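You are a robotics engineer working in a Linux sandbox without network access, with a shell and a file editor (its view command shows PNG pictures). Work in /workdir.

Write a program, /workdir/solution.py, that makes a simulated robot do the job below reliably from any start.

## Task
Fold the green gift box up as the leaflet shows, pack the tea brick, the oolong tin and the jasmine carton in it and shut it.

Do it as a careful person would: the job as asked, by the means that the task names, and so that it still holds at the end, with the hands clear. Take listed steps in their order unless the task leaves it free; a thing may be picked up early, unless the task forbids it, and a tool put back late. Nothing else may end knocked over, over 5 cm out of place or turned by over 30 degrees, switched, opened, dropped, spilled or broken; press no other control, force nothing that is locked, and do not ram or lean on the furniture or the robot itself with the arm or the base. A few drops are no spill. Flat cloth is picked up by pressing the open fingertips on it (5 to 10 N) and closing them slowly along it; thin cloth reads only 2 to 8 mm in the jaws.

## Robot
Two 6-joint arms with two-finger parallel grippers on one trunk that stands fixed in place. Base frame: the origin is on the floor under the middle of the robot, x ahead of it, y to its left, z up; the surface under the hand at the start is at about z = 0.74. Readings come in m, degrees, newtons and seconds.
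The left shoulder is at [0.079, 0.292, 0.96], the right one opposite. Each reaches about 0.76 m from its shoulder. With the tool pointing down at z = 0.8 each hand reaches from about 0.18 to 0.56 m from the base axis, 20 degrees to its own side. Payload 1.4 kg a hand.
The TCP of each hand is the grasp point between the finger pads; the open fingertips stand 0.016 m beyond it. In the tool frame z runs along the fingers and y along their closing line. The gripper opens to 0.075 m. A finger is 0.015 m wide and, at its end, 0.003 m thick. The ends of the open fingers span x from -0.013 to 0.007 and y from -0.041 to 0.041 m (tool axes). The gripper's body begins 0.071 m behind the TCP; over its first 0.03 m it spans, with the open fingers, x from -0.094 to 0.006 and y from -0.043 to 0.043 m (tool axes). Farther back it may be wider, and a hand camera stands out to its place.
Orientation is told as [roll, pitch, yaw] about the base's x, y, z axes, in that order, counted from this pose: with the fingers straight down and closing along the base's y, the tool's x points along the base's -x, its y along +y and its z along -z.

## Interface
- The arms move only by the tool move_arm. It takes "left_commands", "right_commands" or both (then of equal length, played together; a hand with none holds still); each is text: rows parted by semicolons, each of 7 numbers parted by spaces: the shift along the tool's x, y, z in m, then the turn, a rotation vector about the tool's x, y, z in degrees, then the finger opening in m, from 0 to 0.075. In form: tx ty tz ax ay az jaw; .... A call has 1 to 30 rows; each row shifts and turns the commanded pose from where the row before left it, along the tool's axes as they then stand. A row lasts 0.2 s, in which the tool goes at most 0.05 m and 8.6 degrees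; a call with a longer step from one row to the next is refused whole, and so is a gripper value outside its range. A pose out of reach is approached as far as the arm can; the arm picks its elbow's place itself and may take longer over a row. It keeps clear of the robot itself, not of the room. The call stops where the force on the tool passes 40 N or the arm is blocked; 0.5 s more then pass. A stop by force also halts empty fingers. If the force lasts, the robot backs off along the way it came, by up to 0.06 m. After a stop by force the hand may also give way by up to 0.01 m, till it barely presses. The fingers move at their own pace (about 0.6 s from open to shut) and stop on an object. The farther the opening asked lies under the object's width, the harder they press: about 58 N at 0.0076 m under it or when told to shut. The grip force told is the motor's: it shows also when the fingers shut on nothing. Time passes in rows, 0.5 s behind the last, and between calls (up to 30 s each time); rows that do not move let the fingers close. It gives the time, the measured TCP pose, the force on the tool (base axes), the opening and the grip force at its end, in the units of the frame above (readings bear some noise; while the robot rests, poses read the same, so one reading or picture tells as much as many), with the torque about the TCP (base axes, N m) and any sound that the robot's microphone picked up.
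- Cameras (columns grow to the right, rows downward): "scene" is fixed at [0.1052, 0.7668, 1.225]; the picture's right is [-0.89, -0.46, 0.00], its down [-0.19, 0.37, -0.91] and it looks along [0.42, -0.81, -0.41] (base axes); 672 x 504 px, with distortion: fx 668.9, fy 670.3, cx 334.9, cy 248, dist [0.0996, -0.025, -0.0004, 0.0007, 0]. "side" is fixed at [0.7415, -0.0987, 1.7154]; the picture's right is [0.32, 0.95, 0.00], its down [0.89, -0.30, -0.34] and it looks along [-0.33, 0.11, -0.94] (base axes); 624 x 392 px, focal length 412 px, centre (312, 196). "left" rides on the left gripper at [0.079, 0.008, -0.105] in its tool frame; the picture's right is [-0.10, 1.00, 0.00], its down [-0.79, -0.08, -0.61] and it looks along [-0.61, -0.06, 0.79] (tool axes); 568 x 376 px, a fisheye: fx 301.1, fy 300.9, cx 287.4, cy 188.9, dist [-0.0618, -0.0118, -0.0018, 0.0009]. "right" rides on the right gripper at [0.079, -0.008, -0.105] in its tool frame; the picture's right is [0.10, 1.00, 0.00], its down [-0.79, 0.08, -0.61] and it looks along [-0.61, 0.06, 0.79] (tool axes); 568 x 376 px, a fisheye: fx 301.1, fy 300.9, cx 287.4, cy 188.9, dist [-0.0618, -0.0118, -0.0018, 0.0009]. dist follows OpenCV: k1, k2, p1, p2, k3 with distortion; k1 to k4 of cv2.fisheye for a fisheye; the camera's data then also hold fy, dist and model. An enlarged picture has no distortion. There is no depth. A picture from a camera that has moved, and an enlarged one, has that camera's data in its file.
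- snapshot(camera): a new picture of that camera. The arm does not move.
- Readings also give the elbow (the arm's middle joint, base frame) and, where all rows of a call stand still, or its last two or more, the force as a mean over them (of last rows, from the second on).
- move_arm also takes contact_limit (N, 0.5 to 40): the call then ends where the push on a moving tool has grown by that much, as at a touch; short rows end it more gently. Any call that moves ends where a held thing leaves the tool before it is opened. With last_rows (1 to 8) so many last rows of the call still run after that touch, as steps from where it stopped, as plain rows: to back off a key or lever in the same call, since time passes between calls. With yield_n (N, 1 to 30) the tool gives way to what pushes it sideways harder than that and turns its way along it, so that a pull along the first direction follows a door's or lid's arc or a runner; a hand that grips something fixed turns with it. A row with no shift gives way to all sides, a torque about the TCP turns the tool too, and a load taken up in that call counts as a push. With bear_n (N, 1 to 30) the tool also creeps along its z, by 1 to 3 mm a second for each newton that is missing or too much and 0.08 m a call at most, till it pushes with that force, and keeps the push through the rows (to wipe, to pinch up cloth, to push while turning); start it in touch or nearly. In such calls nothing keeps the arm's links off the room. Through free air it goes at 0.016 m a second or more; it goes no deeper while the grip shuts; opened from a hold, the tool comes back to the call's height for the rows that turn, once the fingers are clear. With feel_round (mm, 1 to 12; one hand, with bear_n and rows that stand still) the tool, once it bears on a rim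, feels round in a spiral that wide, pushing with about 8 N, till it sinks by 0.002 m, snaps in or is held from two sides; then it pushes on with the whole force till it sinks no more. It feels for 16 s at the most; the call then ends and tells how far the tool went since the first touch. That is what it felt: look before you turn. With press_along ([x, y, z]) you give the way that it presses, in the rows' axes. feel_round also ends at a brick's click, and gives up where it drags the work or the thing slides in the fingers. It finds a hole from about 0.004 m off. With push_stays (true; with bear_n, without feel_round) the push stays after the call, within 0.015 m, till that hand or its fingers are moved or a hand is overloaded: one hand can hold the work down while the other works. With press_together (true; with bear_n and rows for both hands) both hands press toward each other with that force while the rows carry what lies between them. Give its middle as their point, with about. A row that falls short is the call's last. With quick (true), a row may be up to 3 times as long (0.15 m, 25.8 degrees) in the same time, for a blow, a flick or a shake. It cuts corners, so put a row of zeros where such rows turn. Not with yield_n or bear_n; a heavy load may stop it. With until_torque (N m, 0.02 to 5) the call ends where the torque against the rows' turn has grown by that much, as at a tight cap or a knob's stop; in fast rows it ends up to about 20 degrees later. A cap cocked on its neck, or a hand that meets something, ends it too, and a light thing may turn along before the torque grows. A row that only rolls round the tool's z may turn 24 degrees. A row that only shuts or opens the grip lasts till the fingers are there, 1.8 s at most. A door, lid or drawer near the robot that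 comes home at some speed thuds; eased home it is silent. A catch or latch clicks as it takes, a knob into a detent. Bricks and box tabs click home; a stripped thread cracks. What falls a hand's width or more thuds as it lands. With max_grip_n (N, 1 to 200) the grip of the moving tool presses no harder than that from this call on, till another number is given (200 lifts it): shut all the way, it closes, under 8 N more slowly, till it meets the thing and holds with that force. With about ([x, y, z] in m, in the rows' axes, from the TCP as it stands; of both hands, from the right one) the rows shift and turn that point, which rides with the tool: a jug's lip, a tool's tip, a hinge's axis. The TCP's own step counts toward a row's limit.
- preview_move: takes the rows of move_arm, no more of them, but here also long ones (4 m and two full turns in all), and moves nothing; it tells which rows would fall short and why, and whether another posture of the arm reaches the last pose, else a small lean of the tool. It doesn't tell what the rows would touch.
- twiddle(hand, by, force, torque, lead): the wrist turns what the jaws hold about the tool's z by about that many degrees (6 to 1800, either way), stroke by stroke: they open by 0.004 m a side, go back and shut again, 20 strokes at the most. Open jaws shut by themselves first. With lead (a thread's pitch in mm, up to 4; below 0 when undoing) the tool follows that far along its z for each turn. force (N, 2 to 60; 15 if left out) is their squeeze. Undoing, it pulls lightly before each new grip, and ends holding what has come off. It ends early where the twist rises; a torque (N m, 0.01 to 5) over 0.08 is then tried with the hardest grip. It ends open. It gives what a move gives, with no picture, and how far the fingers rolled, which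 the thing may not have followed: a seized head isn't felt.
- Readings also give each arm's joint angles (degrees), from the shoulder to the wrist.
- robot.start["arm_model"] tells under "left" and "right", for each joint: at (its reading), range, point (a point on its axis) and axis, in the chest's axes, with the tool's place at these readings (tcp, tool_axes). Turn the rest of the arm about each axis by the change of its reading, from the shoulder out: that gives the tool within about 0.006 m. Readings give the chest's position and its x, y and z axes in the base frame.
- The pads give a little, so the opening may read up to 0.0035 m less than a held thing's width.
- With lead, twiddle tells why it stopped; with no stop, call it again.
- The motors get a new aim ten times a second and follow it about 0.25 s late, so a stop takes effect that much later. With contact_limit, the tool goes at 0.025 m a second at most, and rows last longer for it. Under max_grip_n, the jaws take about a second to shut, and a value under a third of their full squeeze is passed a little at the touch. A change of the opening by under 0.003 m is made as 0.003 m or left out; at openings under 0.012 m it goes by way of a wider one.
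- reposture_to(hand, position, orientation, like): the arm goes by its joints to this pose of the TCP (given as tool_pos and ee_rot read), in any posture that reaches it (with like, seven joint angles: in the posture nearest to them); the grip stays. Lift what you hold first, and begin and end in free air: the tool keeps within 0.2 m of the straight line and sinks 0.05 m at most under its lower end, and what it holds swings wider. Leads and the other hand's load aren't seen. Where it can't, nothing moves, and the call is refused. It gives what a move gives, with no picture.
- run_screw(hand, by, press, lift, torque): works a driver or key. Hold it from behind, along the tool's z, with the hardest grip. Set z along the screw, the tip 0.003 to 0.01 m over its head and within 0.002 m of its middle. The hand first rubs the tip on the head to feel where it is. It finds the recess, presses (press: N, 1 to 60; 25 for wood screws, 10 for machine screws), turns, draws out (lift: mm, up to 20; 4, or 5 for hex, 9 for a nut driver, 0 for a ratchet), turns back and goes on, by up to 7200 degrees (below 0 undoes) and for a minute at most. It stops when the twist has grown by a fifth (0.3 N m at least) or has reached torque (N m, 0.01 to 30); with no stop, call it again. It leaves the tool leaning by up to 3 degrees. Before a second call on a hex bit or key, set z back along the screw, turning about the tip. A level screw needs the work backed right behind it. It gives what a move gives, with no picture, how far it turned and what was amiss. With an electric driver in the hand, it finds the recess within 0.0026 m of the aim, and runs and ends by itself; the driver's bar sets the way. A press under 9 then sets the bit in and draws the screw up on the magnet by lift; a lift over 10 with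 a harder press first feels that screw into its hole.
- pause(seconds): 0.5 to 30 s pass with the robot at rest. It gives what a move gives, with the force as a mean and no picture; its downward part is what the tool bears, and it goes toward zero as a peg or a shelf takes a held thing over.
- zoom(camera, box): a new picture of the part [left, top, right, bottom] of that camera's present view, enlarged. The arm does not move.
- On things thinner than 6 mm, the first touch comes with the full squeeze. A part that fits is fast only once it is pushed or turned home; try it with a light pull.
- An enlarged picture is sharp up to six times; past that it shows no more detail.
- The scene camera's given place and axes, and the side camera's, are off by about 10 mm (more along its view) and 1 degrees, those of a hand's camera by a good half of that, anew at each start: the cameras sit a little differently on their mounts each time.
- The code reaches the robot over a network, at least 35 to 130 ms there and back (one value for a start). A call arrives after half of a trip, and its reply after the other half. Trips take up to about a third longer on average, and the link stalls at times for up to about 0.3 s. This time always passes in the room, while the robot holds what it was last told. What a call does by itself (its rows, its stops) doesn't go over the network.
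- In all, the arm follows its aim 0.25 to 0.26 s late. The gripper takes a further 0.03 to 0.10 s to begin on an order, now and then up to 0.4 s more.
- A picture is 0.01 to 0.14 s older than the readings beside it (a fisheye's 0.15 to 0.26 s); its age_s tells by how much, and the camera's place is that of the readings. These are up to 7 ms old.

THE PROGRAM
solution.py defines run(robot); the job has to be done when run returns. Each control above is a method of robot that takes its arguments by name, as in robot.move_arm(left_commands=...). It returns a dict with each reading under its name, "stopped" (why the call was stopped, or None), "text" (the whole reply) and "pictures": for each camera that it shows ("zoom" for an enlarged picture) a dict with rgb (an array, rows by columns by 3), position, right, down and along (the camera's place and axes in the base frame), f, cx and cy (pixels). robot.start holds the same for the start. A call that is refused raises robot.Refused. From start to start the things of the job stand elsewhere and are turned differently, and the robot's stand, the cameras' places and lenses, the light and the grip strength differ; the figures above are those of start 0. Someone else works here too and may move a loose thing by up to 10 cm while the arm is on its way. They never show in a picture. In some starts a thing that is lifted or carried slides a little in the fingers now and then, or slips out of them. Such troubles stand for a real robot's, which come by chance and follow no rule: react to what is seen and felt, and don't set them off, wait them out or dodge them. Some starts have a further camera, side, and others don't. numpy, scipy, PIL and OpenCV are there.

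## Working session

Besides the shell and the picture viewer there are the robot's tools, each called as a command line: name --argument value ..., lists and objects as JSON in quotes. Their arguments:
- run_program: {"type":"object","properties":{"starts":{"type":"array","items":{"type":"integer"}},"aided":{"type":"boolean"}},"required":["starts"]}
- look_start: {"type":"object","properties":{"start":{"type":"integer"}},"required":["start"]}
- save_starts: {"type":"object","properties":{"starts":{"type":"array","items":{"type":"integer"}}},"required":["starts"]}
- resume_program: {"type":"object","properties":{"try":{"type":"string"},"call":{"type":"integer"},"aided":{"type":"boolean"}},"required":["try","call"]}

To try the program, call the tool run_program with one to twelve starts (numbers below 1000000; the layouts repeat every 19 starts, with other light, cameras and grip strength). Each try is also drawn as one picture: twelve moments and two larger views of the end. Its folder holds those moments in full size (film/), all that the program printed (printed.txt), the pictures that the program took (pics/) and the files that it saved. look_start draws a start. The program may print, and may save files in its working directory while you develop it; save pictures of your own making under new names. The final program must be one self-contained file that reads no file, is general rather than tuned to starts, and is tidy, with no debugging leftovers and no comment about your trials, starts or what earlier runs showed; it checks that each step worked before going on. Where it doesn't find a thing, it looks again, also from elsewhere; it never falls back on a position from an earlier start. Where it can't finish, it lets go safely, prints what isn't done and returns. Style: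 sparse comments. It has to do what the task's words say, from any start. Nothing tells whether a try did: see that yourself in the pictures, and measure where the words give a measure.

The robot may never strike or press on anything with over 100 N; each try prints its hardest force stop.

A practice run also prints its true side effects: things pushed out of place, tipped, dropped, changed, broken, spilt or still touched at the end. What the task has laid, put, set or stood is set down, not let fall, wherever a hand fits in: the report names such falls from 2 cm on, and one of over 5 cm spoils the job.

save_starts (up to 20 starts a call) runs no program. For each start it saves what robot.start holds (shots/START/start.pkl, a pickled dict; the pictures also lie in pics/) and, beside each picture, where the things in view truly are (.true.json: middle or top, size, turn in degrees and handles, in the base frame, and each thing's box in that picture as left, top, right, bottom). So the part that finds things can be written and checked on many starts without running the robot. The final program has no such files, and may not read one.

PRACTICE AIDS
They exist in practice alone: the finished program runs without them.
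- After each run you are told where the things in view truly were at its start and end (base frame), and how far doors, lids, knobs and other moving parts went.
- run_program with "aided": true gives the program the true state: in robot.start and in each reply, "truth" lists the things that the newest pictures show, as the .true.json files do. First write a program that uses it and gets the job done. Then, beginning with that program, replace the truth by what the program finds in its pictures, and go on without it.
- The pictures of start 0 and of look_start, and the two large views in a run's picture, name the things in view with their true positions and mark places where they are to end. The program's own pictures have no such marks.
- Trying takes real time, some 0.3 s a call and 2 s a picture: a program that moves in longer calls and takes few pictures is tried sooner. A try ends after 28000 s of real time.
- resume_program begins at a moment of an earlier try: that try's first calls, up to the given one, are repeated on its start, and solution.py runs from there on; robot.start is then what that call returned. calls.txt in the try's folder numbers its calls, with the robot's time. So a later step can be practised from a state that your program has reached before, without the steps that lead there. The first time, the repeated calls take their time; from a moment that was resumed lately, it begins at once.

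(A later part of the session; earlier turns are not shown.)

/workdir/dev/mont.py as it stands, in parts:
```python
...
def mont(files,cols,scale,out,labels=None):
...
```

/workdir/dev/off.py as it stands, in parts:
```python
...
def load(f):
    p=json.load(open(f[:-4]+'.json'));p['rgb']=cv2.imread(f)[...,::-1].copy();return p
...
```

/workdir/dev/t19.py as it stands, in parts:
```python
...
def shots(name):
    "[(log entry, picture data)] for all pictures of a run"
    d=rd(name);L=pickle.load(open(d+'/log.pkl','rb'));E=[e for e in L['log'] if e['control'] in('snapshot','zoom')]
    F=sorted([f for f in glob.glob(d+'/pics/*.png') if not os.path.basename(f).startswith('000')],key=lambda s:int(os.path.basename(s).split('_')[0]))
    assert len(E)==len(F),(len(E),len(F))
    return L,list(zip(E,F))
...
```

```bash
cd /workdir/dev; cat s85_lid.py s90_task.py; cat dbg.py xlib.py x10.py
```

```text
class Closer(Packer):
    def tuck_grip(self, side, lid, tuck, radius, jaw=0., press=0.):
        """The hand on this side astride the tuck, pressing along the lid."""
        fold, outward = Crease(self.box, 'tuck', {**self.angles, 'lid': lid}), self.box[:3, 0] * side
        R = attitude(-outward * 0.5 - fold.ray(tuck), outward)
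        return Way(R, fold.point(tuck, radius) + outward * (0.015 + tuck * 1.5e-4), -press * fold.out, jaw)

    def fold_wing(self, side, end):
        """One hand holds the lid upright from above; a fingertip of the other swings the wing round past its place."""
        hand, other = (RIGHT, LEFT)[::side]
        lid, upright, rest = self.angles['lid'], 87 - self.angles['back'], self.angles['wing', side]
        crease = Crease(self.box, ('wing', side), {**self.angles, 'lid': upright})
        holder = lambda lid, radius=-0.01, jaw=0., press=0.: self.tuck_grip(-side, lid, 0, radius, jaw, press)

        def way(angle, gap=0., aside=0.):
            along = rot(Z, side * np.interp(angle, (0, 70, 160), (6, 0, -22))) @ (-side, 0, -np.interp(angle, (0, 90), (0.5, 0.36)))
            R = self.aim(along, rot(along, side * np.interp(angle, (0, 160), (10, -15))) @ -Z)
            p = crease.point(angle, 0.038, 0.014, np.interp(angle, (0, 70, 130, 160), (0.008, 0.002, 0.003, 0.005)) + gap)
            return Way(R, p + self.box[:3, 0] * side * aside, jaw=0)

        self.travel({other: holder(lid, 0.062, 0.05)})
        self.go({other: holder(lid, jaw=0.05)})
        self.settle(other)
        self.jaws(other, 0)
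        self.go({other: [holder(upright), holder(upright, press=12)]}, step=0.008)
        self.travel({hand: way(rest, 0.015, 0.05)})
        self.go({hand: way(rest, 0.015)})
        self.go({hand: [way(a) for a in np.linspace(rest, 120, 7)]}, step=0.012)
        reached = self.sweep(hand, crease, 120, end, way)
        self.call('pause', seconds=7)
        self.go({hand: [way(a) for a in np.linspace(reached, 80, 5)] + [way(80, aside=0.07)]}, step=0.015)
        self.go({other: [holder(upright)] + [holder(upright, jaw=0.04)] * 3 + [holder(upright, 0.062, 0.04)]}, step=0.02)
        self.park(other)

    def follow(self, hand, ways):
        """Goes from waypoint to waypoint, pushing harder by what the hand lags; tells how many it has passed."""
        arm, plane, force = self.arms[hand], self.box[:3, 1:3], np.zeros(3)
        for count, way in enumerate(ways):
            way.force = force
            self.go({hand: way}, step=0.012)
            levers, lag = arm.levers(way.at) @ plane, (apply(way.pose, way.at) - arm.place(way.at)) @ plane
            if np.linalg.norm(lag) > 0.02:
                return count
            force = force + 0.6 * plane @ np.linalg.solve(levers.T @ (levers / STIFFNESS[:, None]), lag)
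            force *= min(1, 9 / np.linalg.norm(force))
        return len(ways)

    def pin_wall(self):
        """The left hand pins the box by its front left corner; returns the ways that let go."""
        def way(x, lift, press=0.):
            return Way(self.aim((0.8, 0, -1), -Y), self.at(x, -0.04, 0.063 + lift), -press * Z, 0)

        x = -0.088
        for _ in range(3):
            self.travel({LEFT: way(x, 0.05)})
            self.go({LEFT: way(x, 0.005)})
            self.settle(LEFT)
            self.go({LEFT: [way(x, 0, 3), way(x, 0, 18)]}, step=0.008)
            across, _, height = apply(inv(self.box), self.arms[LEFT].place())
            if height > 0.054:
                return {LEFT: [way(x, 0), way(-0.1, 0.015), way(-0.2, 0.06)]}
            self.withdraw()
            x += 0.003 * np.sign(x - across)
        raise Hitch('the box cannot be pinned')

    def bend_tuck(self, end):
        """The right hand takes the tuck by its faces and bends it forward while the lid leans back."""
        lid, tuck = self.angles['lid'], self.angles['tuck']
        way = lambda lid, tuck, radius=0.026, jaw=0.: self.tuck_grip(1, lid, tuck, radius, jaw)
        self.travel({RIGHT: way(lid, tuck, 0.075, 0.045)})
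        self.go({RIGHT: way(lid, tuck, jaw=0.045)})
        self.settle(RIGHT)
        self.jaws(RIGHT, 0)
        self.go({RIGHT: [way(*a) for a in np.linspace((lid, tuck), (-8, 70), 6)]}, step=0.012, turn=5)
        self.follow(RIGHT, [way(*a) for a in np.linspace((-20, 92), (72 - end, end), 4)])
        self.call('pause', seconds=6)
        self.go({RIGHT: [way(*a) for a in np.linspace((72 - end, end), (-12, 70), 5)]}, step=0.015)
        self.go({RIGHT: [way(-12, 70, radius, 0.035) for radius in (0.026, 0.026, 0.08)]}, step=0.02)

    def lead_tuck(self):
        """The right hand, astride the fold, leads the tuck down behind the front wall."""
        def astride(lid, tuck, gap=0., slack=0.):
            fold = Crease(self.box, 'tuck', {**self.angles, 'lid': lid})
            tool = -lid * 0.47
            R = attitude(-0.7 * self.box[:3, 0] - fold.ray(tool), self.box[:3, 0])
            p = fold.point(tuck, 0.035 - lid * 6e-5, 0, 0.002)
            jaw = ((p - fold.origin) @ fold.up + 0.002) / np.cos(np.radians(tool)) + slack
            return Way(R, p + 0.02 * self.box[:3, 0] - gap * R[:, 2], jaw=jaw, at=finger(R, fold.up, jaw) + 0.006 * X)

        def on_top(lid, tool, jaw, press):
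            fold = Crease(self.box, 'tuck', {**self.angles, 'lid': lid})
            R = attitude(-0.7 * self.box[:3, 0] - fold.ray(tool), self.box[:3, 0])
            p = fold.point(180, 0.031) - 0.002 * fold.up + 0.02 * self.box[:3, 0]
            return Way(R, p, press * fold.up, jaw, finger(R, -fold.up, jaw) + 0.006 * X)

        lid, tuck = self.angles['lid'], self.angles['tuck']
        self.travel({RIGHT: astride(lid, tuck, 0.045, 0.02)})
        self.go({RIGHT: astride(lid, tuck, 0.005, 0.012)})
        self.settle(RIGHT)
        path = list(np.linspace((lid, tuck, 0, 0.012), (max(lid, 10), 114, 0, 0), 5)[1:])
        path += [(a, 114) for a in (20, 30, 40, 48, 53, 53, 60, 66, 70) if a > lid]
        passed = self.follow(RIGHT, [astride(*a) for a in path])
        if passed < len(path):
            self.go({RIGHT: [astride(*a) for a in path[:passed][::-1]] + [astride(lid, tuck, 0.045, 0.02)]}, step=0.015)
            return
        self.go({RIGHT: [on_top(71, -40, 0.034, 3), on_top(73, -60, 0.034, 3)] + [on_top(74, -62, jaw, 3) for jaw in (0.043, 0.052, 0.06)]},
                step=0.008, turn=5)
        self.go({RIGHT: [on_top(82, -70, 0.06, 4), on_top(90, -80, 0.06, 6), on_top(90, -80, 0.06, 14)]}, step=0.008)
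        self.call('pause', seconds=10)
        self.go({RIGHT: [on_top(90, -80, 0.06, 0), on_top(50, -80, 0.06, 0)]}, step=0.012)

    def press_lid(self):
        def way(lid, gap=0., force=0.):
            return Way(self.aim((-0.5, 0.15, -1), X), self.crease('lid').point(lid, 0.085, 0, 0.002 + gap), -force * Z, 0)

        self.travel({RIGHT: way(65, 0.04)})
        self.go({RIGHT: [way(70), way(80, force=4), way(90, force=6), way(90, force=14)]}, step=0.008)
        self.call('pause', seconds=10)
        self.go({RIGHT: [way(90), way(90, 0.06)]}, step=0.012)


GRIPS = 16, 12, 22
ITEMS = {'tea brick': (-0.03, -0.03), 'oolong tin': (0.03, -0.003), 'jasmine carton': (0.046, 0.044)}


class Task(Closer):
    def __init__(self, robot):
        super().__init__(robot)
        self.items, self.middle = {}, 0.38

    def repeat(self, tries, what, done, attempt, check):
        """Attempts a step until the check, which is given what the attempt expects, shows it done."""
        for count in range(tries):
            if done():
                return
            try:
                expected = attempt(count)
            except Hitch:
                expected = None
                self.withdraw()
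            check(expected)
        if not done():
            raise GiveUp(what)

    def hand_for(self, name):
        return LEFT if self.items[name][1, 3] > 0 else RIGHT

    def survey(self):
        self.locate_blank('scene')
        self.calibrate(3)
        self.middle = np.clip(apply(self.box, box_points({}))[:, 0].max() - 0.225, 0.355, 0.405)
        self.find_items()

    def room(self, spot, name):
        return min(np.linalg.norm((M - spot)[:2, 3]) for other, M in self.items.items() if other != name)

    def handy(self, name):
        return self.best_grip(self.hand_for(name), self.items[name], [30], [0])[0] > 0.7

    def stow(self, name):
        """Sets the item down beside the work, out of the hands' way and ready to be picked up."""
        hand, x = self.hand_for(name), self.items[name][0, 3]
        side, (_, turn, pitch) = self.arms[hand].side, self.best_grip(hand, self.items[name])
        row = 0.41 if side > 0 else -0.455
        spots = [flat_pose(far, row + side * y, -90) for far in np.arange(0.37, 0.52, 0.02) for y in (0, 0.03, 0.06, -0.12)]
        spots.sort(key=lambda M: abs(M[1, 3] - row) + 0.2 * abs(M[0, 3] - x) - 10 * min(self.room(M, name), 0.1))
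        spot = next((M for M in spots if self.ease(hand, self.grip(M, pitch), self.grip(M, pitch, 0.09)) > 0.35), spots[0])
        self.shift(hand, name, turn, pitch, spot)

    def clear_table(self):
        for name in sorted(ITEMS, key=lambda name: -abs(self.items[name][1, 3])):
            self.repeat(5, f'the {name} could not be set aside',
                        lambda: not -0.43 < self.items[name][1, 3] < 0.39 and self.handy(name),
                        lambda _: self.stow(name), lambda _: self.find_items())

    def lies_at(self, goal, metres, degrees):
        return np.linalg.norm((self.box - goal)[:2, 3]) < metres and abs(wrap(yaw_of(self.box) - yaw_of(goal))) < degrees

    def place_blank(self):
        """Slides the blank sideways on, so that each hand faces one of the long walls."""
        goal = flat_pose(self.middle, 0, 180)
        self.repeat(14, 'the blank could not be slid into place', lambda: self.lies_at(goal, 0.02, 7),
                    lambda _: self.slide_blank(goal), lambda _: self.locate_blank())
        self.calibrate(7)
        self.look()

    def raise_long_walls(self):
        a = self.angles

        def back(count):
            if a['back'] < 42 and self.tuck_height() < (0.0095 if count < 6 else 0.007):
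                self.pinch(RIGHT, 'tuck', 0.0508, 25 if count else 18, GRIPS[count % 3])
                return {'tuck': a['tuck'] + 6}
            self.fold_back_wall(162)
            return {'back': 57 if a['back'] < 42 else 85}

        def front(count):
            if a['front'] < 20:
                self.pinch(LEFT, 'front', 0.0575, 30 if count else 18, GRIPS[count % 3], 15 if count else 0, 0.02)
                return {'front': a['front'] + 8}
            self.fold_front_wall(155 if a['front'] < 45 else 162)
            return {'front': 88}

        self.repeat(14, 'the back wall is not up', lambda: a['back'] > 72, back, self.look)
        self.repeat(14, 'the front wall is not up', lambda: a['front'] > 72, front, self.look)

    def square_box(self):
        goal = flat_pose(0.365, 0, -90, self.box[2, 3])
        self.repeat(4, 'the box could not be turned to the robot', lambda: self.lies_at(goal, 0.016, 6),
                    lambda _: self.turn_box(goal), self.look)

    def fold_ears(self, side):
        out = lambda: [name for name in (('back ear', side), ('front ear', side)) if self.angles[name] < 72]

        def fold(count):
            self.square_box()
            let_go, ears = self.hold_base(-side), out()
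            for ear in ears:
                self.fold_ear(ear, 155 + 3 * count)
            self.go(let_go)
            return dict.fromkeys(ears, 87)

        self.repeat(4, 'an ear is not folded in', lambda: not out(), fold, self.look)

    def roll_wall(self, side):
        a = self.angles

        def roll(_):
            self.square_box()
            if a['top', side] + a['inner', side] > 165 and a['outer', side] > 82:
                self.press_wall(side)
            else:
                self.roll(side)
            return {('outer', side): 90, ('top', side): 82, ('inner', side): 97, 'front': 90, 'back': 90}

        self.repeat(5, 'a side wall is not locked', lambda: a['top', side] > 79.5 and a['outer', side] > 85, roll, self.look)

    def packed(self, name):
        return (np.abs(apply(inv(self.box), self.items[name][:3, 3])[:2]) < (0.075, 0.04)).all()

    def pack_item(self, name):
        def put(_):
            self.square_box()
            self.pack(self.hand_for(name), name, *ITEMS[name]) if self.handy(name) else self.stow(name)

        def check(_):
            self.look()
            self.find_items()

        self.repeat(6, f'the {name} is not in the box', lambda: self.packed(name), put, check)

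    def fold_in_wing(self, side):
        def fold(count):
            self.square_box()
            self.fold_wing(side, 158 + 4 * count)
            return {('wing', side): 91}

        self.repeat(4, 'a wing of the lid is not folded', lambda: self.angles['wing', side] > 84, fold, self.look)

    def shut_lid(self):
        a = self.angles

        def shut(count):
            if a['lid'] < 8:
                self.square_box()
            if a['lid'] > 58 and a['tuck'] > 85:
                self.press_lid()
                return {'lid': 90, 'tuck': 90}
            let_go, bent = self.pin_wall(), a['tuck'] > 56
            self.lead_tuck() if bent else self.bend_tuck(120 + 4 * count)
            self.go(let_go)
            return {'lid': 90, 'tuck': 90} if bent else {'lid': -13, 'tuck': 65}

        self.repeat(7, 'the lid is not shut', lambda: a['lid'] > 87, shut, self.look)

    def steps(self):
        return ([self.survey, self.clear_table, self.place_blank, self.raise_long_walls, self.square_box]
                + [lambda side=side, step=step: step(side) for step in (self.fold_ears, self.roll_wall) for side in (1, -1)]
                + [lambda name=name: self.pack_item(name) for name in ITEMS]
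                + [lambda side=side: self.fold_in_wing(side) for side in (1, -1)] + [self.shut_lid])


import pickle, time
np.set_printoptions(suppress=True, precision=4, linewidth=200)
CEN={'back wall':(0,.083),'front wall':(0,-.083),'left outer wall':(-.1225,0),'right outer wall':(.1225,0),'left wall top':(-.1548,0),'right wall top':(.1548,0),'left inner wall':(-.1866,0),'right inner wall':(.1866,0),'lid':(0,.1645),'left front ear':(-.1137,-.0817),'right front ear':(.1137,-.0817),'left back ear':(-.1137,.0817),'right back ear':(.1137,.0817)}
TN={'front wall':'front','back wall':'back','lid':'lid','tuck flap':'tuck'}
for w,s in (('left',-1),('right',1)):
    for a,b in (('front ear','front ear'),('back ear','back ear'),('outer wall','outer'),('wall top','top'),('inner wall','inner'),('lid wing','wing')): TN[w+' '+a]=(b,s)
def short(n): return n if isinstance(n,str) else 'LR'[n[1]>0]+{'front ear':'fe','back ear':'be'}.get(n[0],n[0][:3])
def fm(v,k='%.1f'): return ' '.join(k%x for x in np.ravel(v))
TOP=[c for c in (globals().get(n) for n in ('Job','Folder','Packer','Closer','Task')) if c][-1]
KEEP=['tr','fix','angles','items','middle','expect']
class Dbg(TOP):
    def __init__(s,robot):
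        s.n=0;s.trace=[];s.log=[];s.tr={};s.live={};s.sides=['side'];super().__init__(robot);s.absorb(robot.start)
    def absorb(s,r):
        if r.get('truth'):
            s.live={t['name'].replace('green gift box ',''):t for t in r['truth']};s.tr.update(s.live)
    def call(s,control,**a):
        r=super().call(control,**a);s.n+=1;s.absorb(r)
        s.log.append(dict(n=s.n,control=control,args=a,reply={k:v for k,v in r.items() if k!='pictures'},box=s.box.copy(),extra={k:__import__('copy').deepcopy(getattr(s,k)) for k in KEEP if hasattr(s,k)},arms={h:dict(q=x.q,goal=x.goal,target=x.target,offset=x.offset,mount=x.mount,jaw=x.jaw,width=x.width) for h,x in s.arms.items()}))
        x=[l for l in r['text'].split('\n') if l.strip() and not l.startswith(('left_','right_','chest','clock')) and 'joints allow' not in l and 'stops so far' not in l]
        x=[l for l in x if not l.startswith('heard')]+re.findall(r'heard: ([a-z, ]*?)(?=clock|$)',r['text'],re.M)
        x=[l for l in x if 'force on the tool passed' not in l and 'left the tool' not in l or s.carrying]
        if x and 'leant' in x[0]:
            s.leant=getattr(s,'leant',-9);x=x if s.n>s.leant+3 else x[1:];s.leant=s.n
        if x and control=='move_arm': print('#%d'%s.n,*[l[:130] for l in x],end='; ')
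        return r
    def play(s,paths,**k):
        ok=super().play(paths,**k);f=__import__('sys')._getframe(1)
        while f.f_code.co_name in ('go','jaws','settle','<lambda>','sweep','travel'): f=f.f_back
        s.trace.append('#%d %s:%d '%(s.n,f.f_code.co_name,f.f_lineno)+' '.join('%s %s f %s g%.0f'%(h[0],fm(1e3*apply(inv(s.box),s.arms[h].place()),'%.0f'),fm(s.arms[h].push()@s.box[:3,:3],'%.0f'),1e3*s.arms[h].width) for h in paths)+('' if ok else ' STOP')+' | '+s.state())
        return ok
    def cheat(s,tag=''):
        s.call('snapshot',camera='scene');L=s.live
        if 'side' in s.sides: s.call('snapshot',camera='side');s.live={**L,**s.live}
        s.live={**s.tr,**s.live}
        T=s.true_box()
        if not hasattr(s,'fix'): s.fix=s.box[:3,3]-T[:3,3]
        s.box=pose(p=s.fix)@T;s.angles.update(s.true_angles());print(tag,'#%d'%s.n,fm(T[:2,3]*1e3,'%.0f'),'%.0f'%yaw_of(T),s.state())
    def zoomed(s,h):
        if not hasattr(s,'base'): s.base={}
        a=s.arms[h]
        if h not in s.base: pic=Picture(s.call('snapshot',camera=h)['pictures'][h]);s.base[h]=pic,inv(a.chain.fk(a.q))@pic.pose
        pic=s.base[h][0];uv=pic.project(apply(s.box,box_points(s.angles)),a.pose@s.base[h][1]@twist(a.mount));lo=np.maximum(uv.min(0)-14,0);hi=np.minimum(uv.max(0)+14,(pic.w,pic.h))
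        return s.call('zoom',camera=h,box=[float(x) for x in (*lo,*hi)])
    def look(s,expected=None):
        expected=expected or {};s.angles.update(expected);s.expect=dict(expected);s.park();L={}
        for h in (LEFT,RIGHT): s.call('snapshot',camera=h);L.update(s.live);s.zoomed(h)
        s.live={**s.tr,**L};T=s.true_box()
        if not hasattr(s,'fix'): s.fix=s.box[:3,3]-T[:3,3];print('fix',fm(s.fix*1e3))
        s.box=pose(p=s.fix)@T;s.angles.update(s.true_angles());o=fm(T[:2,3]*1e3,'%.0f')+' %.0f'%yaw_of(T);print('#%d'%s.n,*([o] if np.abs(T-getattr(s,'Told',0)).max()>.012 else []),s.changes(),end='; ');s.Told=T if np.abs(T-getattr(s,'Told',0)).max()>.012 else s.Told
    def changes(s):
        if not hasattr(s,'told'): s.told={}
        o=[(n,v) for n,v in s.angles.items() if abs(v-s.told.get(n,0))>2.5];s.told.update(o);return ' '.join('%s=%.0f'%(short(n),v) for n,v in o)
    def withdraw(s):
        e=__import__('sys').exc_info()[1];print('HITCH #%d'%s.n,e,e and [(f.name,f.lineno) for f in __import__('traceback').extract_tb(e.__traceback__)][2:-1]);super().withdraw()
    def find_items(s):
        s.park()
        for c in (LEFT,RIGHT): s.call('snapshot',camera=c)
        for n in ITEMS:
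            if n not in s.tr: s.call('snapshot',camera='scene')
            s.items[n]=titem(s,n)
    def spot_item(s,hand,name):
        s.call('snapshot',camera=hand);M=titem(s,name);d=np.linalg.norm((M-s.items[name])[:2,3])
        if d>.01: print('MOVED',name,fm((M-s.items[name])[:2,3]*1e3))
        s.items[name]=max((M,M@pose(rot(Z,180))),key=lambda A:A[:3,1]@s.items[name][:3,1]);return d<.03
    def place_blank(s):
        super().place_blank();print('#%d placed'%s.n,fm(s.box[:3,3]*1e3,'%.0f'),'%.1f'%yaw_of(s.box),'fix',fm(s.fix*1e3),'misfit %.1f %.0f'%(np.median(s.calibration.misfit),max(s.calibration.misfit)))
    def true_box(s):
        b=s.tr['green gift box'];return flat_pose(*b['centre'][:2],b['yaw'])
    def true_angles(s): return {TN[n]:t['now'] for n,t in s.tr.items() if n in TN}
    def state(s):
        o='';b=s.live.get('green gift box')
        if b:
            d=apply(inv(s.box),b['centre']+getattr(s,'fix',np.zeros(3)))-[0,0,HALF];y=wrap(b['yaw']-yaw_of(s.box))
            if np.abs(d).max()>0.0015 or abs(y)>1 or b['tilt']>0: o='BOX %s y%.0f t%.0f '%(fm(d*1e3,'%.0f'),y,b['tilt'])
        return o+' '.join('%s=%.0f'%(short(TN[n]),t['now']) for n,t in sorted(s.live.items()) if n in TN and abs(t['now'])>1.5)
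    def show(s,h,tag='',at=TIP):
        print(tag,'#%d'%s.n,h[0],fm(1e3*apply(inv(s.box),s.arms[h].place(at)),'%.0f'),'| f',fm(s.arms[h].push(at)@s.box[:3,:3],'%.0f'),'g%.0f'%(1e3*s.arms[h].width),s.state())
    def peek(s,c,p=(0,0,0.03),w=0.35):
        if not hasattr(s,'cams'): s.cams={}
        cam=s.cams.get(c) or s.call('snapshot',camera=c)['pictures'][c];s.cams[c]=cam
        d=apply(s.box,p)-cam['position'];u=cam['cx']+cam['f']*(d@cam['right'])/(d@cam['along']);v=cam['cy']+cam['f']*(d@cam['down'])/(d@cam['along'])
        H,W=cam['rgb'].shape[:2];w=w*cam['f']/(d@cam['along']);h=w*H/W
        u=np.clip(u,w/2,W-w/2);v=np.clip(v,h/2,H-h/2)
        return s.call('zoom',camera=c,box=[float(x) for x in (u-w/2,v-h/2,u+w/2,v+h/2)])
    def save(s): open('trace.txt','w').write('\n'.join(s.trace)+'\n');pickle.dump(dict(log=s.log,model=s.robot.start.get('arm_model')),open('log.pkl','wb'))
RESUME=None
class Proxy:
    def __init__(s,r,start): s._r=r;s.start=start
    def __getattr__(s,k): return getattr(s._r,k)
def run(robot):
    if RESUME: robot=Proxy(robot,{**RESUME['reply'],**robot.start,'arm_model':RESUME['model'],'chest position':[0,0,0.96]})
    b=Dbg(robot)
    if RESUME:
        b.absorb(RESUME['reply']);b.absorb(robot._r.start);e=RESUME['e'];b.n=e['n'];b.box=e['box'];b.__dict__.update({k:v for k,v in e.get('extra',{}).items() if k!='tr'});b.tr={**e.get('extra',{}).get('tr',{}),**b.tr}
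        for h,a in b.arms.items(): a.__dict__.update({k:v for k,v in e['arms'][h].items() if k not in ('q','width')})
    try: main(b)
    except (GiveUp,Hitch) as e: print('GIVEUP',e,[(f.name,f.lineno) for f in __import__('traceback').extract_tb(e.__traceback__)][1:])
    finally: b.save()
def titem(b,n):
    t=b.tr[n];return flat_pose(*(np.array(t['centre'])+getattr(b,'fix',np.zeros(3)))[:2],t['yaw'])
def items(b):
    for n in ('tea brick','oolong tin','jasmine carton'):
        t=b.tr[n];print(n,fm(t['centre'],'%.3f'),t['yaw'],'tilt',t['tilt'],'in box',fm(1e3*apply(inv(b.true_box()),t['centre']),'%.0f'))
def main(b):
    for i,step in enumerate(b.steps()):
        if i>=FROM: step()
    print('DONE',b.n);items(b)
FROM=0
```

```bash
cd /workdir/dev; cat ds.py t37.py t38.py t35.py t19.py off.py ed.py tr.sh mont.py
```

```text
from t19 import *
def looks(name):
    "each look of a run: the arms, both snapshots and zooms, the prior and the truth"
    L,S=shots(name);log={e['n']:e for e in L['log']};out=[]
    for i,(e,f) in enumerate(S):
        if e['control']=='zoom' and e['args']['camera']=='right' and i>=3 and S[i-2][0]['control']=='zoom':
            tr=e['extra']['tr'];nx=log.get(e['n']+1,e);fix=nx['extra'].get('fix',np.zeros(3));b=tr['green gift box']
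            out.append(dict(run=name,n=e['n'],arms=e['arms'],snap={LEFT:S[i-3][1],RIGHT:S[i-1][1]},zoom={LEFT:S[i-2][1],RIGHT:f},box0=e['box'],ang0=e['extra']['angles'],expect=e['extra'].get('expect'),
              box=pose(p=fix)@flat_pose(*b['centre'][:2],b['yaw']),tilt=b['tilt'],ang={**dict.fromkeys(NAMES,0.),**{TN[n]:t['now'] for n,t in tr.items() if n in TN}},fix=fix,items={n:tr[n] for n in ITEMS if n in tr},model=L['model'],first=L['log'][0]['reply']))
    return out
def rig(d):
    class R: start={**d['first'],'arm_model':d['model'],'chest position':[0,0,.96]}
    j=Task(R)
    for h,a in j.arms.items(): a.__dict__.update(d['arms'][h])
    j.box=d['box0'].copy();j.angles.update(d['ang0']);return j
def view(j,h,f):
    p=Picture(load(f));a=j.arms[h];return p,a.pose@inv(a.chain.fk(a.q))@p.pose@twist(a.mount)
if __name__=='__main__':
    D=[]
    for r in sorted(glob.glob('/workdir/runs/07[346]_*')):
        try: x=looks(os.path.basename(r));D+=x;print(os.path.basename(r),len(x))
        except Exception as e: print(r,repr(e))
    pickle.dump(D,open('looks.pkl','wb'))
from t35 import *
import multiprocessing as mp
cv2.setNumThreads(1)
def sight(run):
    d=[d for d in D if d['run']==run][0];j=rig(d);F=BoxFit(views(d,j),d['box'],{});F.angles=dict.fromkeys(NAMES,0.);c0=F.cameras
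    F.refine((20,12,8,5,3,3),(1e-5,1e-5),.01,(.01,.03));return [inv(a)@b for a,b in zip(c0,F.cameras)]
def cviews(d,j,kind,S):
    out=[]
    for h,s in zip((LEFT,RIGHT),S):
        p,cam=view(j,h,d[kind][h]);out.append(View(p,cam@s,inv(j.arms[h].pose)@cam))
    return out
def look(d,prev,S,blind=False):
    j=rig(d);wide=cviews(d,j,'snap',S);close=cviews(d,j,'zoom',S);before=prev;exp={} if blind else d['expect'] or {}
    hoped={**before,**exp};starts=[hoped,before,{n:(before[n]+hoped[n])/2 for n in NAMES}] if exp else [before];fits=[]
    for a in starts:
        fits.append(BoxFit(close,j.box,a).solve([n for n in NAMES if n in exp],search_pose(wide,j.box,a)))
        if fits[-1].agreement>0.8: break
    return max(fits,key=lambda f:f.rate(f.box)),len(fits)
def work(run):
    R=[d for d in D if d['run']==run];S=sight(run);prev=dict.fromkeys(NAMES,0.);out=[]
    for d in R:
        t=time.process_time();F,k=look(d,prev,S,BLIND);e=apply(inv(d['box']),F.box[:3,3])*1e3;prev=F.angles
        out.append(dict(run=run,n=d['n'],e=(e[0],e[1],wrap(yaw_of(F.box)-yaw_of(d['box']))),ang=F.angles,true=d['ang'],agree=F.agreement,k=k,t=time.process_time()-t,box=F.box))
    return out
def report(O,lim=4):
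    for o in O:
        bad={n:(o['ang'][n],o['true'][n]) for n in NAMES if abs(o['ang'][n]-o['true'][n])>(12 if n[0] in('top','inner') else 7 if n[0] in ('front ear','back ear') else lim)}
        if bad or max(map(abs,o['e'][:2]))>2.5 or abs(o['e'][2])>1.2 or o['agree']<.8: print(o['run'][:3]+o['run'][9:],o['n'],fm(o['e']),'ag %.2f k%d %.0fs'%(o['agree'],o['k'],o['t']),*['%s %.0f/%.0f'%(short(n),*v) for n,v in bad.items()])
    E=np.array([o['e'] for o in O]);print('n',len(O),'mean',E.mean(0),'sd',E.std(0),'time %.1f'%np.mean([o['t'] for o in O]),'agree',np.percentile([o['agree'] for o in O],[0,5,25,50,90]))
    print(*['%s %.1f~%.1f'%(short(n),np.median(x),1.48*np.median(np.abs(x-np.median(x)))) for n in NAMES[1:] for x in [np.array([o['ang'][n]-o['true'][n] for o in O if abs(o['true'][n])>3])] if len(x)])
BLIND='blind' in sys.argv
if __name__=='__main__':
    runs=[r for r in sys.argv[1:] if r!='blind'] or sorted({d['run'] for d in D})
    with mp.Pool(2) as p: O=sum(p.map(work,runs,1),[])
    pickle.dump(O,open('fits.pkl','wb'));report(O)
from t37 import *
run,n=sys.argv[1],int(sys.argv[2]);O=pickle.load(open('fits.pkl','rb'));R=[o for o in O if o['run']==run];i=[o['n'] for o in R].index(n)
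d=[d for d in D if d['run']==run and d['n']==n][0];S=sight(run);prev=R[i-1]['ang'] if i else dict.fromkeys(NAMES,0.)
j=rig(d);wide=cviews(d,j,'snap',S);close=cviews(d,j,'zoom',S);a={**prev,**({} if BLIND else d['expect'] or {})}
def st(tag,B,A): print(tag,fm(apply(inv(d['box']),B[:3,3])[:2]*1e3),'%.1f'%wrap(yaw_of(B)-yaw_of(d['box'])),*['%s %.0f/%.0f'%(short(n),A[n],d['ang'][n]) for n in NAMES if abs(A[n]-d['ang'][n])>3])
st('prior',j.box,a);B=search_pose(wide,j.box,a);st('search',B,a)
r0=BoxFit.refine;s0=BoxFit.scan
def r(s,*a,**k): r0(s,*a,**k);st('refine %s %.2f'%(a[0],s.agreement),s.box,s.angles)
def sc(s,n):
    b=s.angles[n];s0(s,n)
    if s.angles[n]!=b: print(' scan',n,'%.0f -> %.0f'%(b,s.angles[n]))
BoxFit.refine=r;BoxFit.scan=sc
F=BoxFit(close,j.box,a).solve([n for n in NAMES if n in (d['expect'] or {}) and not BLIND],B);print('merit',F.rate(F.box))
T=BoxFit(close,d['box'],d['ang']);r0(T,(6,3,3));print('truth merit',T.rate(T.box),T.agreement)
ims=overlay(F) if 'lines' in sys.argv else [np.clip(v.rgb[...,::-1]*1.3,0,255).astype(np.uint8) for v in F.views];ALL=[];fe=find_edges
def find_edges(rgb,uv,n,w): ALL.append(uv);return fe(rgb,uv,n,w)
import off;off.find_edges=find_edges
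x=np.zeros(len(NAMES)+14)
k,nn,ofs,c=F.match_edges(x,3);uv=F.edge_pixels(x,k)
for im,u,o,al in zip(ims,uv,ofs,ALL):
    for p in al: cv2.circle(im,tuple(p.astype(int)),1,(0,255,255),-1)
    for p,e in zip(u,o): cv2.circle(im,tuple(p.astype(int)),1,(0,255,0) if abs(e)<1.5 else (0,0,255) if e>0 else (255,0,0),-1)
mont(ims,2,1.3,'/workdir/view/a.png')
from ds import *
import time
D=pickle.load(open('looks.pkl','rb'))
def views(d,j,kind='zoom'):
    out=[]
    for h in (LEFT,RIGHT):
        p,cam=view(j,h,d[kind][h]);out.append(View(p,cam,inv(j.arms[h].pose)@cam))
    return out
def overlay(F):
    o=[]
    for v,(dep,lab) in zip(F.views,[render(v.picture,inv(c)@F.box,F.angles) for v,c in zip(F.views,F.cameras)]):
        im=np.clip(v.rgb[...,::-1]*1.3,0,255).astype(np.uint8)*(.6+.4*v.free[...,None]);e=(lab!=np.roll(lab,1,0))|(lab!=np.roll(lab,1,1));im[e]=(255,0,255);o.append(im.astype(np.uint8))
    return o
if __name__=='__main__':
  for run in sys.argv[1:]:
    for d in [d for d in D if d['run']==run][::2]:
        j=rig(d);t=time.time();F=BoxFit(views(d,j),d['box'],d['ang']);c0=F.cameras
        F.refine((20,12,8,5,3,3),(1e-5,1e-5),.01,(.01,.03))
        print(d['n'],*['| '+fm(untwist(inv(a)@b)[:3]*1e3)+' : '+fm(np.degrees(untwist(inv(a)@b)[3:]),'%.2f')+' = '+fm(1e3*(apply(a@inv(b),d['box'][:3,3])-d['box'][:3,3])) for a,b in zip(c0,F.cameras)],'rms %.2f %d'%F.rms,'mis %.0f'%F.misfit(),'%.1fs'%(time.time()-t))
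    mont(overlay(F),2,1,'/workdir/view/a.png')
from off import *
def rd(name): return glob.glob('/workdir/runs/'+name+'*')[0]
def shots(name):
    "[(log entry, picture data)] for all pictures of a run"
    d=rd(name);L=pickle.load(open(d+'/log.pkl','rb'));E=[e for e in L['log'] if e['control'] in('snapshot','zoom')]
    F=sorted([f for f in glob.glob(d+'/pics/*.png') if not os.path.basename(f).startswith('000')],key=lambda s:int(os.path.basename(s).split('_')[0]))
    assert len(E)==len(F),(len(E),len(F))
    return L,list(zip(E,F))
class Rb:
    def __init__(s,L): s.start={**L['log'][0]['reply'],'arm_model':L['model'],'chest position':[0,0,.96]}
if __name__=='__main__':
  L,S=shots('071_start0');j=Job(Rb(L));t=L['log'][5]['extra']['tr']['green gift box'];j.calibration.moved(flat_pose(*t['centre'][:2],t['yaw']))
  V={}
  for e,f in S:
    h=e['args']['camera']
    if h in ARMS and e['n']<22:
        a=j.arms[h];a.q=e['arms'][h]['q'];p=Picture(load(f));fin=L['log'][20]['arms'][h]
        cam=inv(j.box)@a.chain.fk(a.q+fin['offset'])@inv(a.chain.fk(a.q))@p.pose@twist(fin['mount']);c,info,n=fit_flat(p,cam);c,info,n=fit_flat(p,c,(8,5,3,3))
        V[e['n']]=h,a.q,p,c,info;d=untwist(inv(cam)@c);print(e['n'],h,n,'d',fm(d[:3]*1e3),fm(np.degrees(d[3:]),'%.2f'),'sd',fm(np.sqrt(np.diag(np.linalg.inv(info)))*1e3))
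# offline: solution parts + collision model
import glob,pickle,json,os,sys
for f in sorted(glob.glob('/workdir/dev/s[0-9]*_*.py')): exec(open(f).read())
exec(open('/workdir/dev/dbg.py').read());exec(open('/workdir/dev/xlib.py').read())
from scipy.spatial import cKDTree,ConvexHull
from mont import mont
def ik2(r): return r[0],r[1]+.2*r[2]
def load(f):
    p=json.load(open(f[:-4]+'.json'));p['rgb']=cv2.imread(f)[...,::-1].copy();return p
def rundir(n=None):
    return sorted(glob.glob('/workdir/runs/*'),key=lambda s:int(os.path.basename(s).split('_')[0]))[-1] if n is None else glob.glob(f'/workdir/runs/{n:03d}_*')[0]
def pics(n,kind=''): return sorted(glob.glob(rundir(n)+f'/pics/*{kind}.png'),key=lambda s:int(os.path.basename(s).split('_')[0]))
def getlog(n=None): return pickle.load(open(rundir(n)+'/log.pkl','rb'))
def start(i): return pickle.load(open(f'/workdir/shots/{i}/start.pkl','rb'))
def hullpts(V,d=0.005):
    V=np.array(V,float);H=ConvexHull(V);out=[]
    for s in H.simplices:
        a,b,c=V[s];n=int(max(np.linalg.norm(b-a),np.linalg.norm(c-a),np.linalg.norm(c-b))/d)+1
        out+=[a+(b-a)*i/n+(c-a)*j/n for i in range(n+1) for j in range(n+1-i)]
    out=np.array(out);_,k=np.unique(np.round(out/(d*0.5)).astype(int),axis=0,return_index=True)
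    return np.r_[out[k],V]
def cyl(a,b,r,d=0.008):
    a,b=np.array(a,float),np.array(b,float);z=unit(b-a);x=unit(np.cross(z,[.3,.5,.8]));y=np.cross(z,x);t=np.arange(0,6.283,d/r)
    ring=np.outer(np.cos(t),x)+np.outer(np.sin(t),y)
    return np.concatenate([p+ring*r for p in np.linspace(a,b,int(np.linalg.norm(b-a)/d)+2)]+[p+ring[::2]*r*k for p in (a,b) for k in (.3,.65)])
def box3(x,y,z): return [(a,b,c) for a in x for b in y for c in z]
TH=lambda z:np.interp(16-z,[0,26,60,71],[2.4,6.5,21,22])
def fing(poly): return hullpts([(x/1e3,y/1e3,z/1e3) for x,z in poly for y in (0,TH(z))],0.003)
FING=np.r_[fing([(5.5,16),(-6,16),(-38,-10),(6,-10)]),fing([(6,-10),(-38,-10),(-60,-27),(-60,-55),(7,-55)]),fing([(-60,-27),(-94,-39),(-94,-55),(-60,-55)])]
BODY=np.r_[hullpts(box3((-.094,.006),(-.043,.043),(-.055,-.082)),.007),cyl((-.044,0,-.082),(-.044,0,-.195),.029),cyl((-.02,0,-.118),(.08,0,-.118),.005,.005),
   hullpts(np.array(box3((-.012,.012),(-.012,.012),(-.012,.012)))@rot(Y,38).T+(.087,0,-.116),.006)]
def handpts(M,jaw): return apply(M,np.r_[FING+(0,jaw/2,0),FING*(1,-1,1)-(0,jaw/2,0),BODY])
def armpts(ch,q,jaw):
    M,J,P=ch.full(q);A=J[3:].T;c=apply(M,(-.044,0,-.165));up=unit(P[3]-c);f=unit(P[3]-P[2]);n=np.cross(f,A[3]);
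    return np.r_[handpts(M,jaw),cyl(c+A[4]*np.sign(A[4]@(P[4]-c))*0.028,c+A[4]*np.sign(A[4]@(P[4]-c))*0.068,.031),cyl(c+unit(P[4]-c)*.045,P[3]+unit(P[4]-c)*.02,.025),
        cyl(P[3]-A[3]*.036,P[3]+A[3]*.036,.032),cyl(P[2]+n*.045,P[3],.033,.012),cyl(P[1],P[2],.04,.015)]
def paneldist(P,ang):
    "P in box frame -> {panel: signed distance}"
    F=panel_frames(ang);out={}
    for n,(_,_,_,poly) in PANELS.items():
        Q=apply(inv(F[n]),P);dz=np.abs(Q[:,2]-HALF)-HALF;k=dz<0.03
        if not k.any(): continue
        Q=Q[k,:2];a=poly.astype(float);e=np.roll(a,-1,0)-a;t=np.clip(((Q[:,None]-a)*e).sum(2)/(e*e).sum(1),0,1)
        d=np.linalg.norm(Q[:,None]-a-t[...,None]*e,axis=2).min(1)
        y0,y1=a[:,1],(a+e)[:,1];cr=((y0>Q[:,1:])!=(y1>Q[:,1:]))&(Q[:,:1]<a[:,0]+e[:,0]*(Q[:,1:]-y0)/np.where(e[:,1]==0,1,e[:,1]))
        d=np.where(cr.sum(1)%2==1,-d,d);z=dz[k]
        out[n]=np.where((d<0)&(z<0),np.maximum(d,z),np.hypot(np.maximum(d,0),np.maximum(z,0))).min()
    return out
def trunkdist(P):
    d=np.maximum(np.abs(P-(0.06,0,0.875))-(0.09,0.37,0.025),0);return np.linalg.norm(d,axis=1).min()
S8=start(8);ARMS={h:Arm(h,S8) for h in (LEFT,RIGHT)}
def check(B,ways,ang={},tag='',near=0.006,quiet=False):
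    pts={};o=[];res={}
    for h,w in ways.items():
        a=ARMS[h];q,miss=ik2(a.chain.ik(w.pose,a.target))
        if miss>1e-3: q,miss=ik2(a.chain.ik(w.pose,a.chain.rest))
        if miss>1e-3: o.append(f'{h[0]} UNREACH {miss*1e3:.0f} q {fm(np.degrees(q),"%.0f")}');res[h]=None;continue
        a.target=q;P=armpts(a.chain,q,w.jaw or 0);qc=q+a.lead(q,w.force,w.at);pts[h]=np.r_[P,armpts(a.chain,qc,w.jaw or 0)] if w.force.any() else P;mar=np.degrees(np.minimum(qc-a.chain.limits[:,0],a.chain.limits[:,1]-qc))
        nb=len(FING)*2;D=paneldist(apply(inv(B),P[:nb+len(BODY)]),ang);tr=trunkdist(pts[h][np.linalg.norm(pts[h][:,:2]-(.07,.3*a.side),axis=1)>.11]);zb=P[nb:,2].min()-TABLE
        res[h]=dict(q=q,mar=mar,D=D,trunk=tr,zb=zb,zf=P[:nb,2].min()-TABLE)
        o.append(f'{h[0]} q {fm(np.degrees(q),"%.0f")} mar {mar.min():.0f} trunk {tr*1e3:.0f} z {res[h]["zf"]*1e3:.0f}/{zb*1e3:.0f} xmax {P[:,0].max():.2f} '+' '.join(f'{short(n)}:{d*1e3:.0f}' for n,d in D.items() if d<near))
    if len(pts)==2: res['gap']=cKDTree(pts[LEFT]).query(pts[RIGHT][::3])[0].min();o.append('gap %.0f'%(1e3*res['gap']))
    if not quiet: print(tag,' | '.join(o))
    return res
def draw(B,ways,ang,eye=(-.3,-.35,.3),size=420):
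    e=np.array(eye);z=unit(np.array([0,0.02,.05])-e);x=unit(np.cross(z,Z));C=pose(np.c_[x,np.cross(z,x),z],e);im=np.full((size,size,3),235,np.uint8);items=[]
    pr=lambda P:(lambda Q:(Q[:,:2]/Q[:,2:]*size*1.3+size/2,Q[:,2]))(apply(inv(C),P));F=panel_frames(ang)
    for n,(_,_,_,poly) in PANELS.items():
        g=np.stack(np.meshgrid(np.arange(poly[:,0].min(),poly[:,0].max(),.0012),np.arange(poly[:,1].min(),poly[:,1].max(),.0012)),-1).reshape(-1,2)
        d=np.array([cv2.pointPolygonTest(poly,(float(a),float(b)),True) for a,b in g]);g=g[d>=0];d=d[d>=0]
        uv,dep=pr(apply(F[n],np.c_[g,np.full(len(g),HALF)]));sh=90+110*abs(F[n][:3,2]@unit([.3,-.5,.8]))
        items+=[(b,tuple(a.astype(int)),(60,sh,60) if dd>.0012 else (0,40,0)) for a,b,dd in zip(uv,dep,d)]
    for h,w in ways.items():
        a=ARMS[h];q,_=a.chain.ik(w.pose,a.target);uv,dep=pr(apply(inv(B),armpts(a.chain,q,w.jaw or 0)))
        items+=[(b,tuple(a.astype(int)),(200,60,60) if h==LEFT else (60,60,200)) for a,b in zip(uv,dep) if b>0.05]
    for _,p,c in sorted(items,key=lambda t:-t[0]): cv2.circle(im,p,1,c,-1)
    return im
def sub(f,a,b,n=1):
    import glob
    f=glob.glob('/workdir/dev/'+f+'*.py')[0];s=open(f).read();assert s.count(a)>=1,(f,a);open(f,'w').write(s.replace(a,b,n))
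def between(f,a,b,new):
    "replace from the start of a up to (not including) b"
    import glob
    f=glob.glob('/workdir/dev/'+f+'*.py')[0];s=open(f).read();i=s.index(a);j=s.index(b,i+1) if b else len(s);open(f,'w').write(s[:i]+new+s[j:])
#!/bin/bash
# tr.sh RUNNAME [from to]; angles are shown only when they change
d=$(ls -d /workdir/runs/$1* | sort | tail -1); python3 - $d/trace.txt ${2:-0} ${3:-99999} <<'Q'
import sys,re
last={};box=''
for l in open(sys.argv[1]):
    if '|' not in l: continue
    a,b=l.rstrip().split('|');n=int(a.split()[0][1:]);ch=[]
    for k,v in re.findall(r'(\w+)=(-?\d+)',b):
        if abs(last.get(k,0)-int(v))>1: ch.append(k+'='+v);last[k]=int(v)
    m=re.search(r'BOX.*? t\d+',b);bx=m.group(0) if m and m.group(0)!=box else '';box=m.group(0) if m else box
    if int(sys.argv[2])<=n<=int(sys.argv[3]) and (' park' not in a or ch or bx): print(re.sub(r'fold_|_wall','',a).replace('-0 ','0 ')+'|',bx,*ch)
Q
import cv2,numpy as np,sys,os
def mont(files,cols,scale,out,labels=None):
    ims=[]
    for i,f in enumerate(files):
        im=cv2.imread(f) if isinstance(f,str) else f
        if im is None: im=np.zeros((100,100,3),np.uint8)
        im=cv2.resize(im,None,fx=scale,fy=scale,interpolation=cv2.INTER_AREA if scale<1 else cv2.INTER_CUBIC)
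        if labels: cv2.putText(im,str(labels[i]),(5,20),0,0.6,(0,255,255),2)
        ims.append(im)
    h=max(i.shape[0] for i in ims);w=max(i.shape[1] for i in ims)
    rows=(len(ims)+cols-1)//cols
    M=np.zeros((rows*h,cols*w,3),np.uint8)
    for k,im in enumerate(ims):
        r,c=divmod(k,cols);M[r*h:r*h+im.shape[0],c*w:c*w+im.shape[1]]=im
    cv2.imwrite(out,M)
```

```bash
cd /workdir/dev; cat > /tmp/q.py <<'E'
import pickle,glob,re,os
for d in sorted(glob.glob('/workdir/runs/07[0-9]_*')):
    try: L=pickle.load(open(d+'/log.pkl','rb'))['log']
    except Exception as e: continue
    o=[]
    for i,e in enumerate(L):
        h=re.findall(r'heard: ([a-z, ]*?)(?=clock|$)',e['reply']['text'],re.M)
        if h and 'click' in h[0]:
            o.append('#%d %s'%(e['n'],h[0].replace('click','c')))
    tr=L[-1]['extra']['tr']
    print(os.path.basename(d),*o,'|',*['%.0f'%tr[n]['now'] for n in ('right wall top','right inner wall','left wall top','left inner wall') if n in tr])
print(list(tr));print(tr['right inner wall']);print(tr['oolong tin'])
E
python3 /tmp/q.py
```

```text
070_start1 #357 c, c | 82 97 82 98
071_start0 | -0 -0 -0 -0
071_start16 | 0 0 0 0
071_start2 | 0 0 0 0
072_start16 | 0 0 0 0
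072_start2 | -0 -0 0 -0
073_start16 | 0 -0 -0 0
073_start18 | -0 0 -0 -0
073_start2 #440 c, c | 87 92 45 45
074_start0 #376 c, c #453 c, c | 90 90 80 99
074_start10 #400 c, c #435 c, c | 80 99 81 98
074_start16 #408 c, c #450 c, c | 84 96 81 98
074_start18 | 0 0 0 0
074_start7 #380 c, c #420 c, c | 81 98 86 94
075_start16 | 83 96 81 98
076_start0 #343 c, c #380 c, c | 82 97 82 98
076_start13 #384 c, c #420 c, c | 81 98 81 98
076_start3 | -0 -0 -0 0
076_start4 #355 c, c #389 c, c | 89 90 81 98
076_start5 | 0 0 0 0
076_start8 #442 c, c #478 c, c | 82 98 81 98
['green gift box', 'tea brick', 'inside', 'oolong tin', 'jasmine carton', 'left inner wall', 'left front ear', 'left wall top', 'left outer wall', 'right front ear', 'right outer wall', 'right wall top', 'front wall', 'right inner wall', 'left back ear', 'right back ear', 'back wall', 'left lid wing', 'lid', 'tuck flap', 'right lid wing']
{'name': 'green gift box right inner wall', 'centre': [0.36, -0.094, 0.772], 'handles': [[0.36, -0.094, 0.751]], 'moves': 'turns', 'axis': [-1.0, -0.01, 0.0], 'pivot': [0.36, -0.095, 0.801], 'now': 97.6, 'shut_open': [90.0, 0.0]}
{'name': 'oolong tin', 'centre': [0.375, -0.003, 0.754], 'size': [0.04, 0.07, 0.022], 'yaw': 90.0, 'tilt': 0, 'foot_top_z': [0.743, 0.765]}
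```

```bash
cd /workdir/dev; cat > /tmp/q.py <<'E'
import sys;sys.path.insert(0,'/workdir/dev')
from t19 import *
ims=[];lab=[]
for run in ('076_start0','076_start8','074_start18'):
    L,S=shots(run)
    print(run,[(e['n'],e['args']['camera'][0]+('z' if e['control']=='zoom' else '')) for e,f in S if e['n']<70])
E
python3 /tmp/q.py
```

```text
076_start0 [(3, 'l'), (4, 'r'), (5, 's'), (7, 'l'), (9, 'l'), (11, 'l'), (14, 'r'), (16, 'r'), (18, 'r'), (20, 'l'), (21, 'r'), (23, 'l'), (32, 'l'), (33, 'r'), (35, 'r'), (44, 'l'), (45, 'r'), (47, 'l'), (56, 'l'), (57, 'r'), (65, 'l'), (66, 'r')]
076_start8 [(3, 'l'), (4, 'r'), (5, 's'), (7, 'l'), (9, 'l'), (11, 'l'), (14, 'r'), (16, 'r'), (18, 'r'), (20, 'l'), (21, 'r'), (23, 'l'), (32, 'l'), (33, 'r'), (35, 'l'), (44, 'l'), (45, 'r'), (47, 'r'), (56, 'l'), (57, 'r'), (68, 'l'), (69, 'r')]
074_start18 [(3, 'l'), (4, 'r'), (5, 's'), (7, 'l'), (9, 'l'), (11, 'l'), (14, 'r'), (16, 'r'), (18, 'r'), (20, 'l'), (21, 'r'), (23, 'r'), (32, 'l'), (33, 'r'), (35, 'l'), (44, 'l'), (45, 'r'), (47, 'l'), (54, 'l'), (55, 'r'), (57, 'l'), (64, 'l'), (65, 'r'), (66, 'l'), (67, 'r'), (68, 'l'), (69, 'r')]
```

```bash
cd /workdir/dev; cat > /tmp/q.py <<'E'
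import sys;sys.path.insert(0,'/workdir/dev')
from t19 import *
ims=[];lab=[]
for run in ('076_start0','076_start8','074_start18'):
    L,S=shots(run)
    for e,f in S:
        if e['n'] in (20,21,23): ims.append(f);lab.append(run+' %d'%e['n'])
mont(ims,3,1,'/workdir/view/a.png',lab)
E
python3 /tmp/q.py
```

```text
(no output)
```

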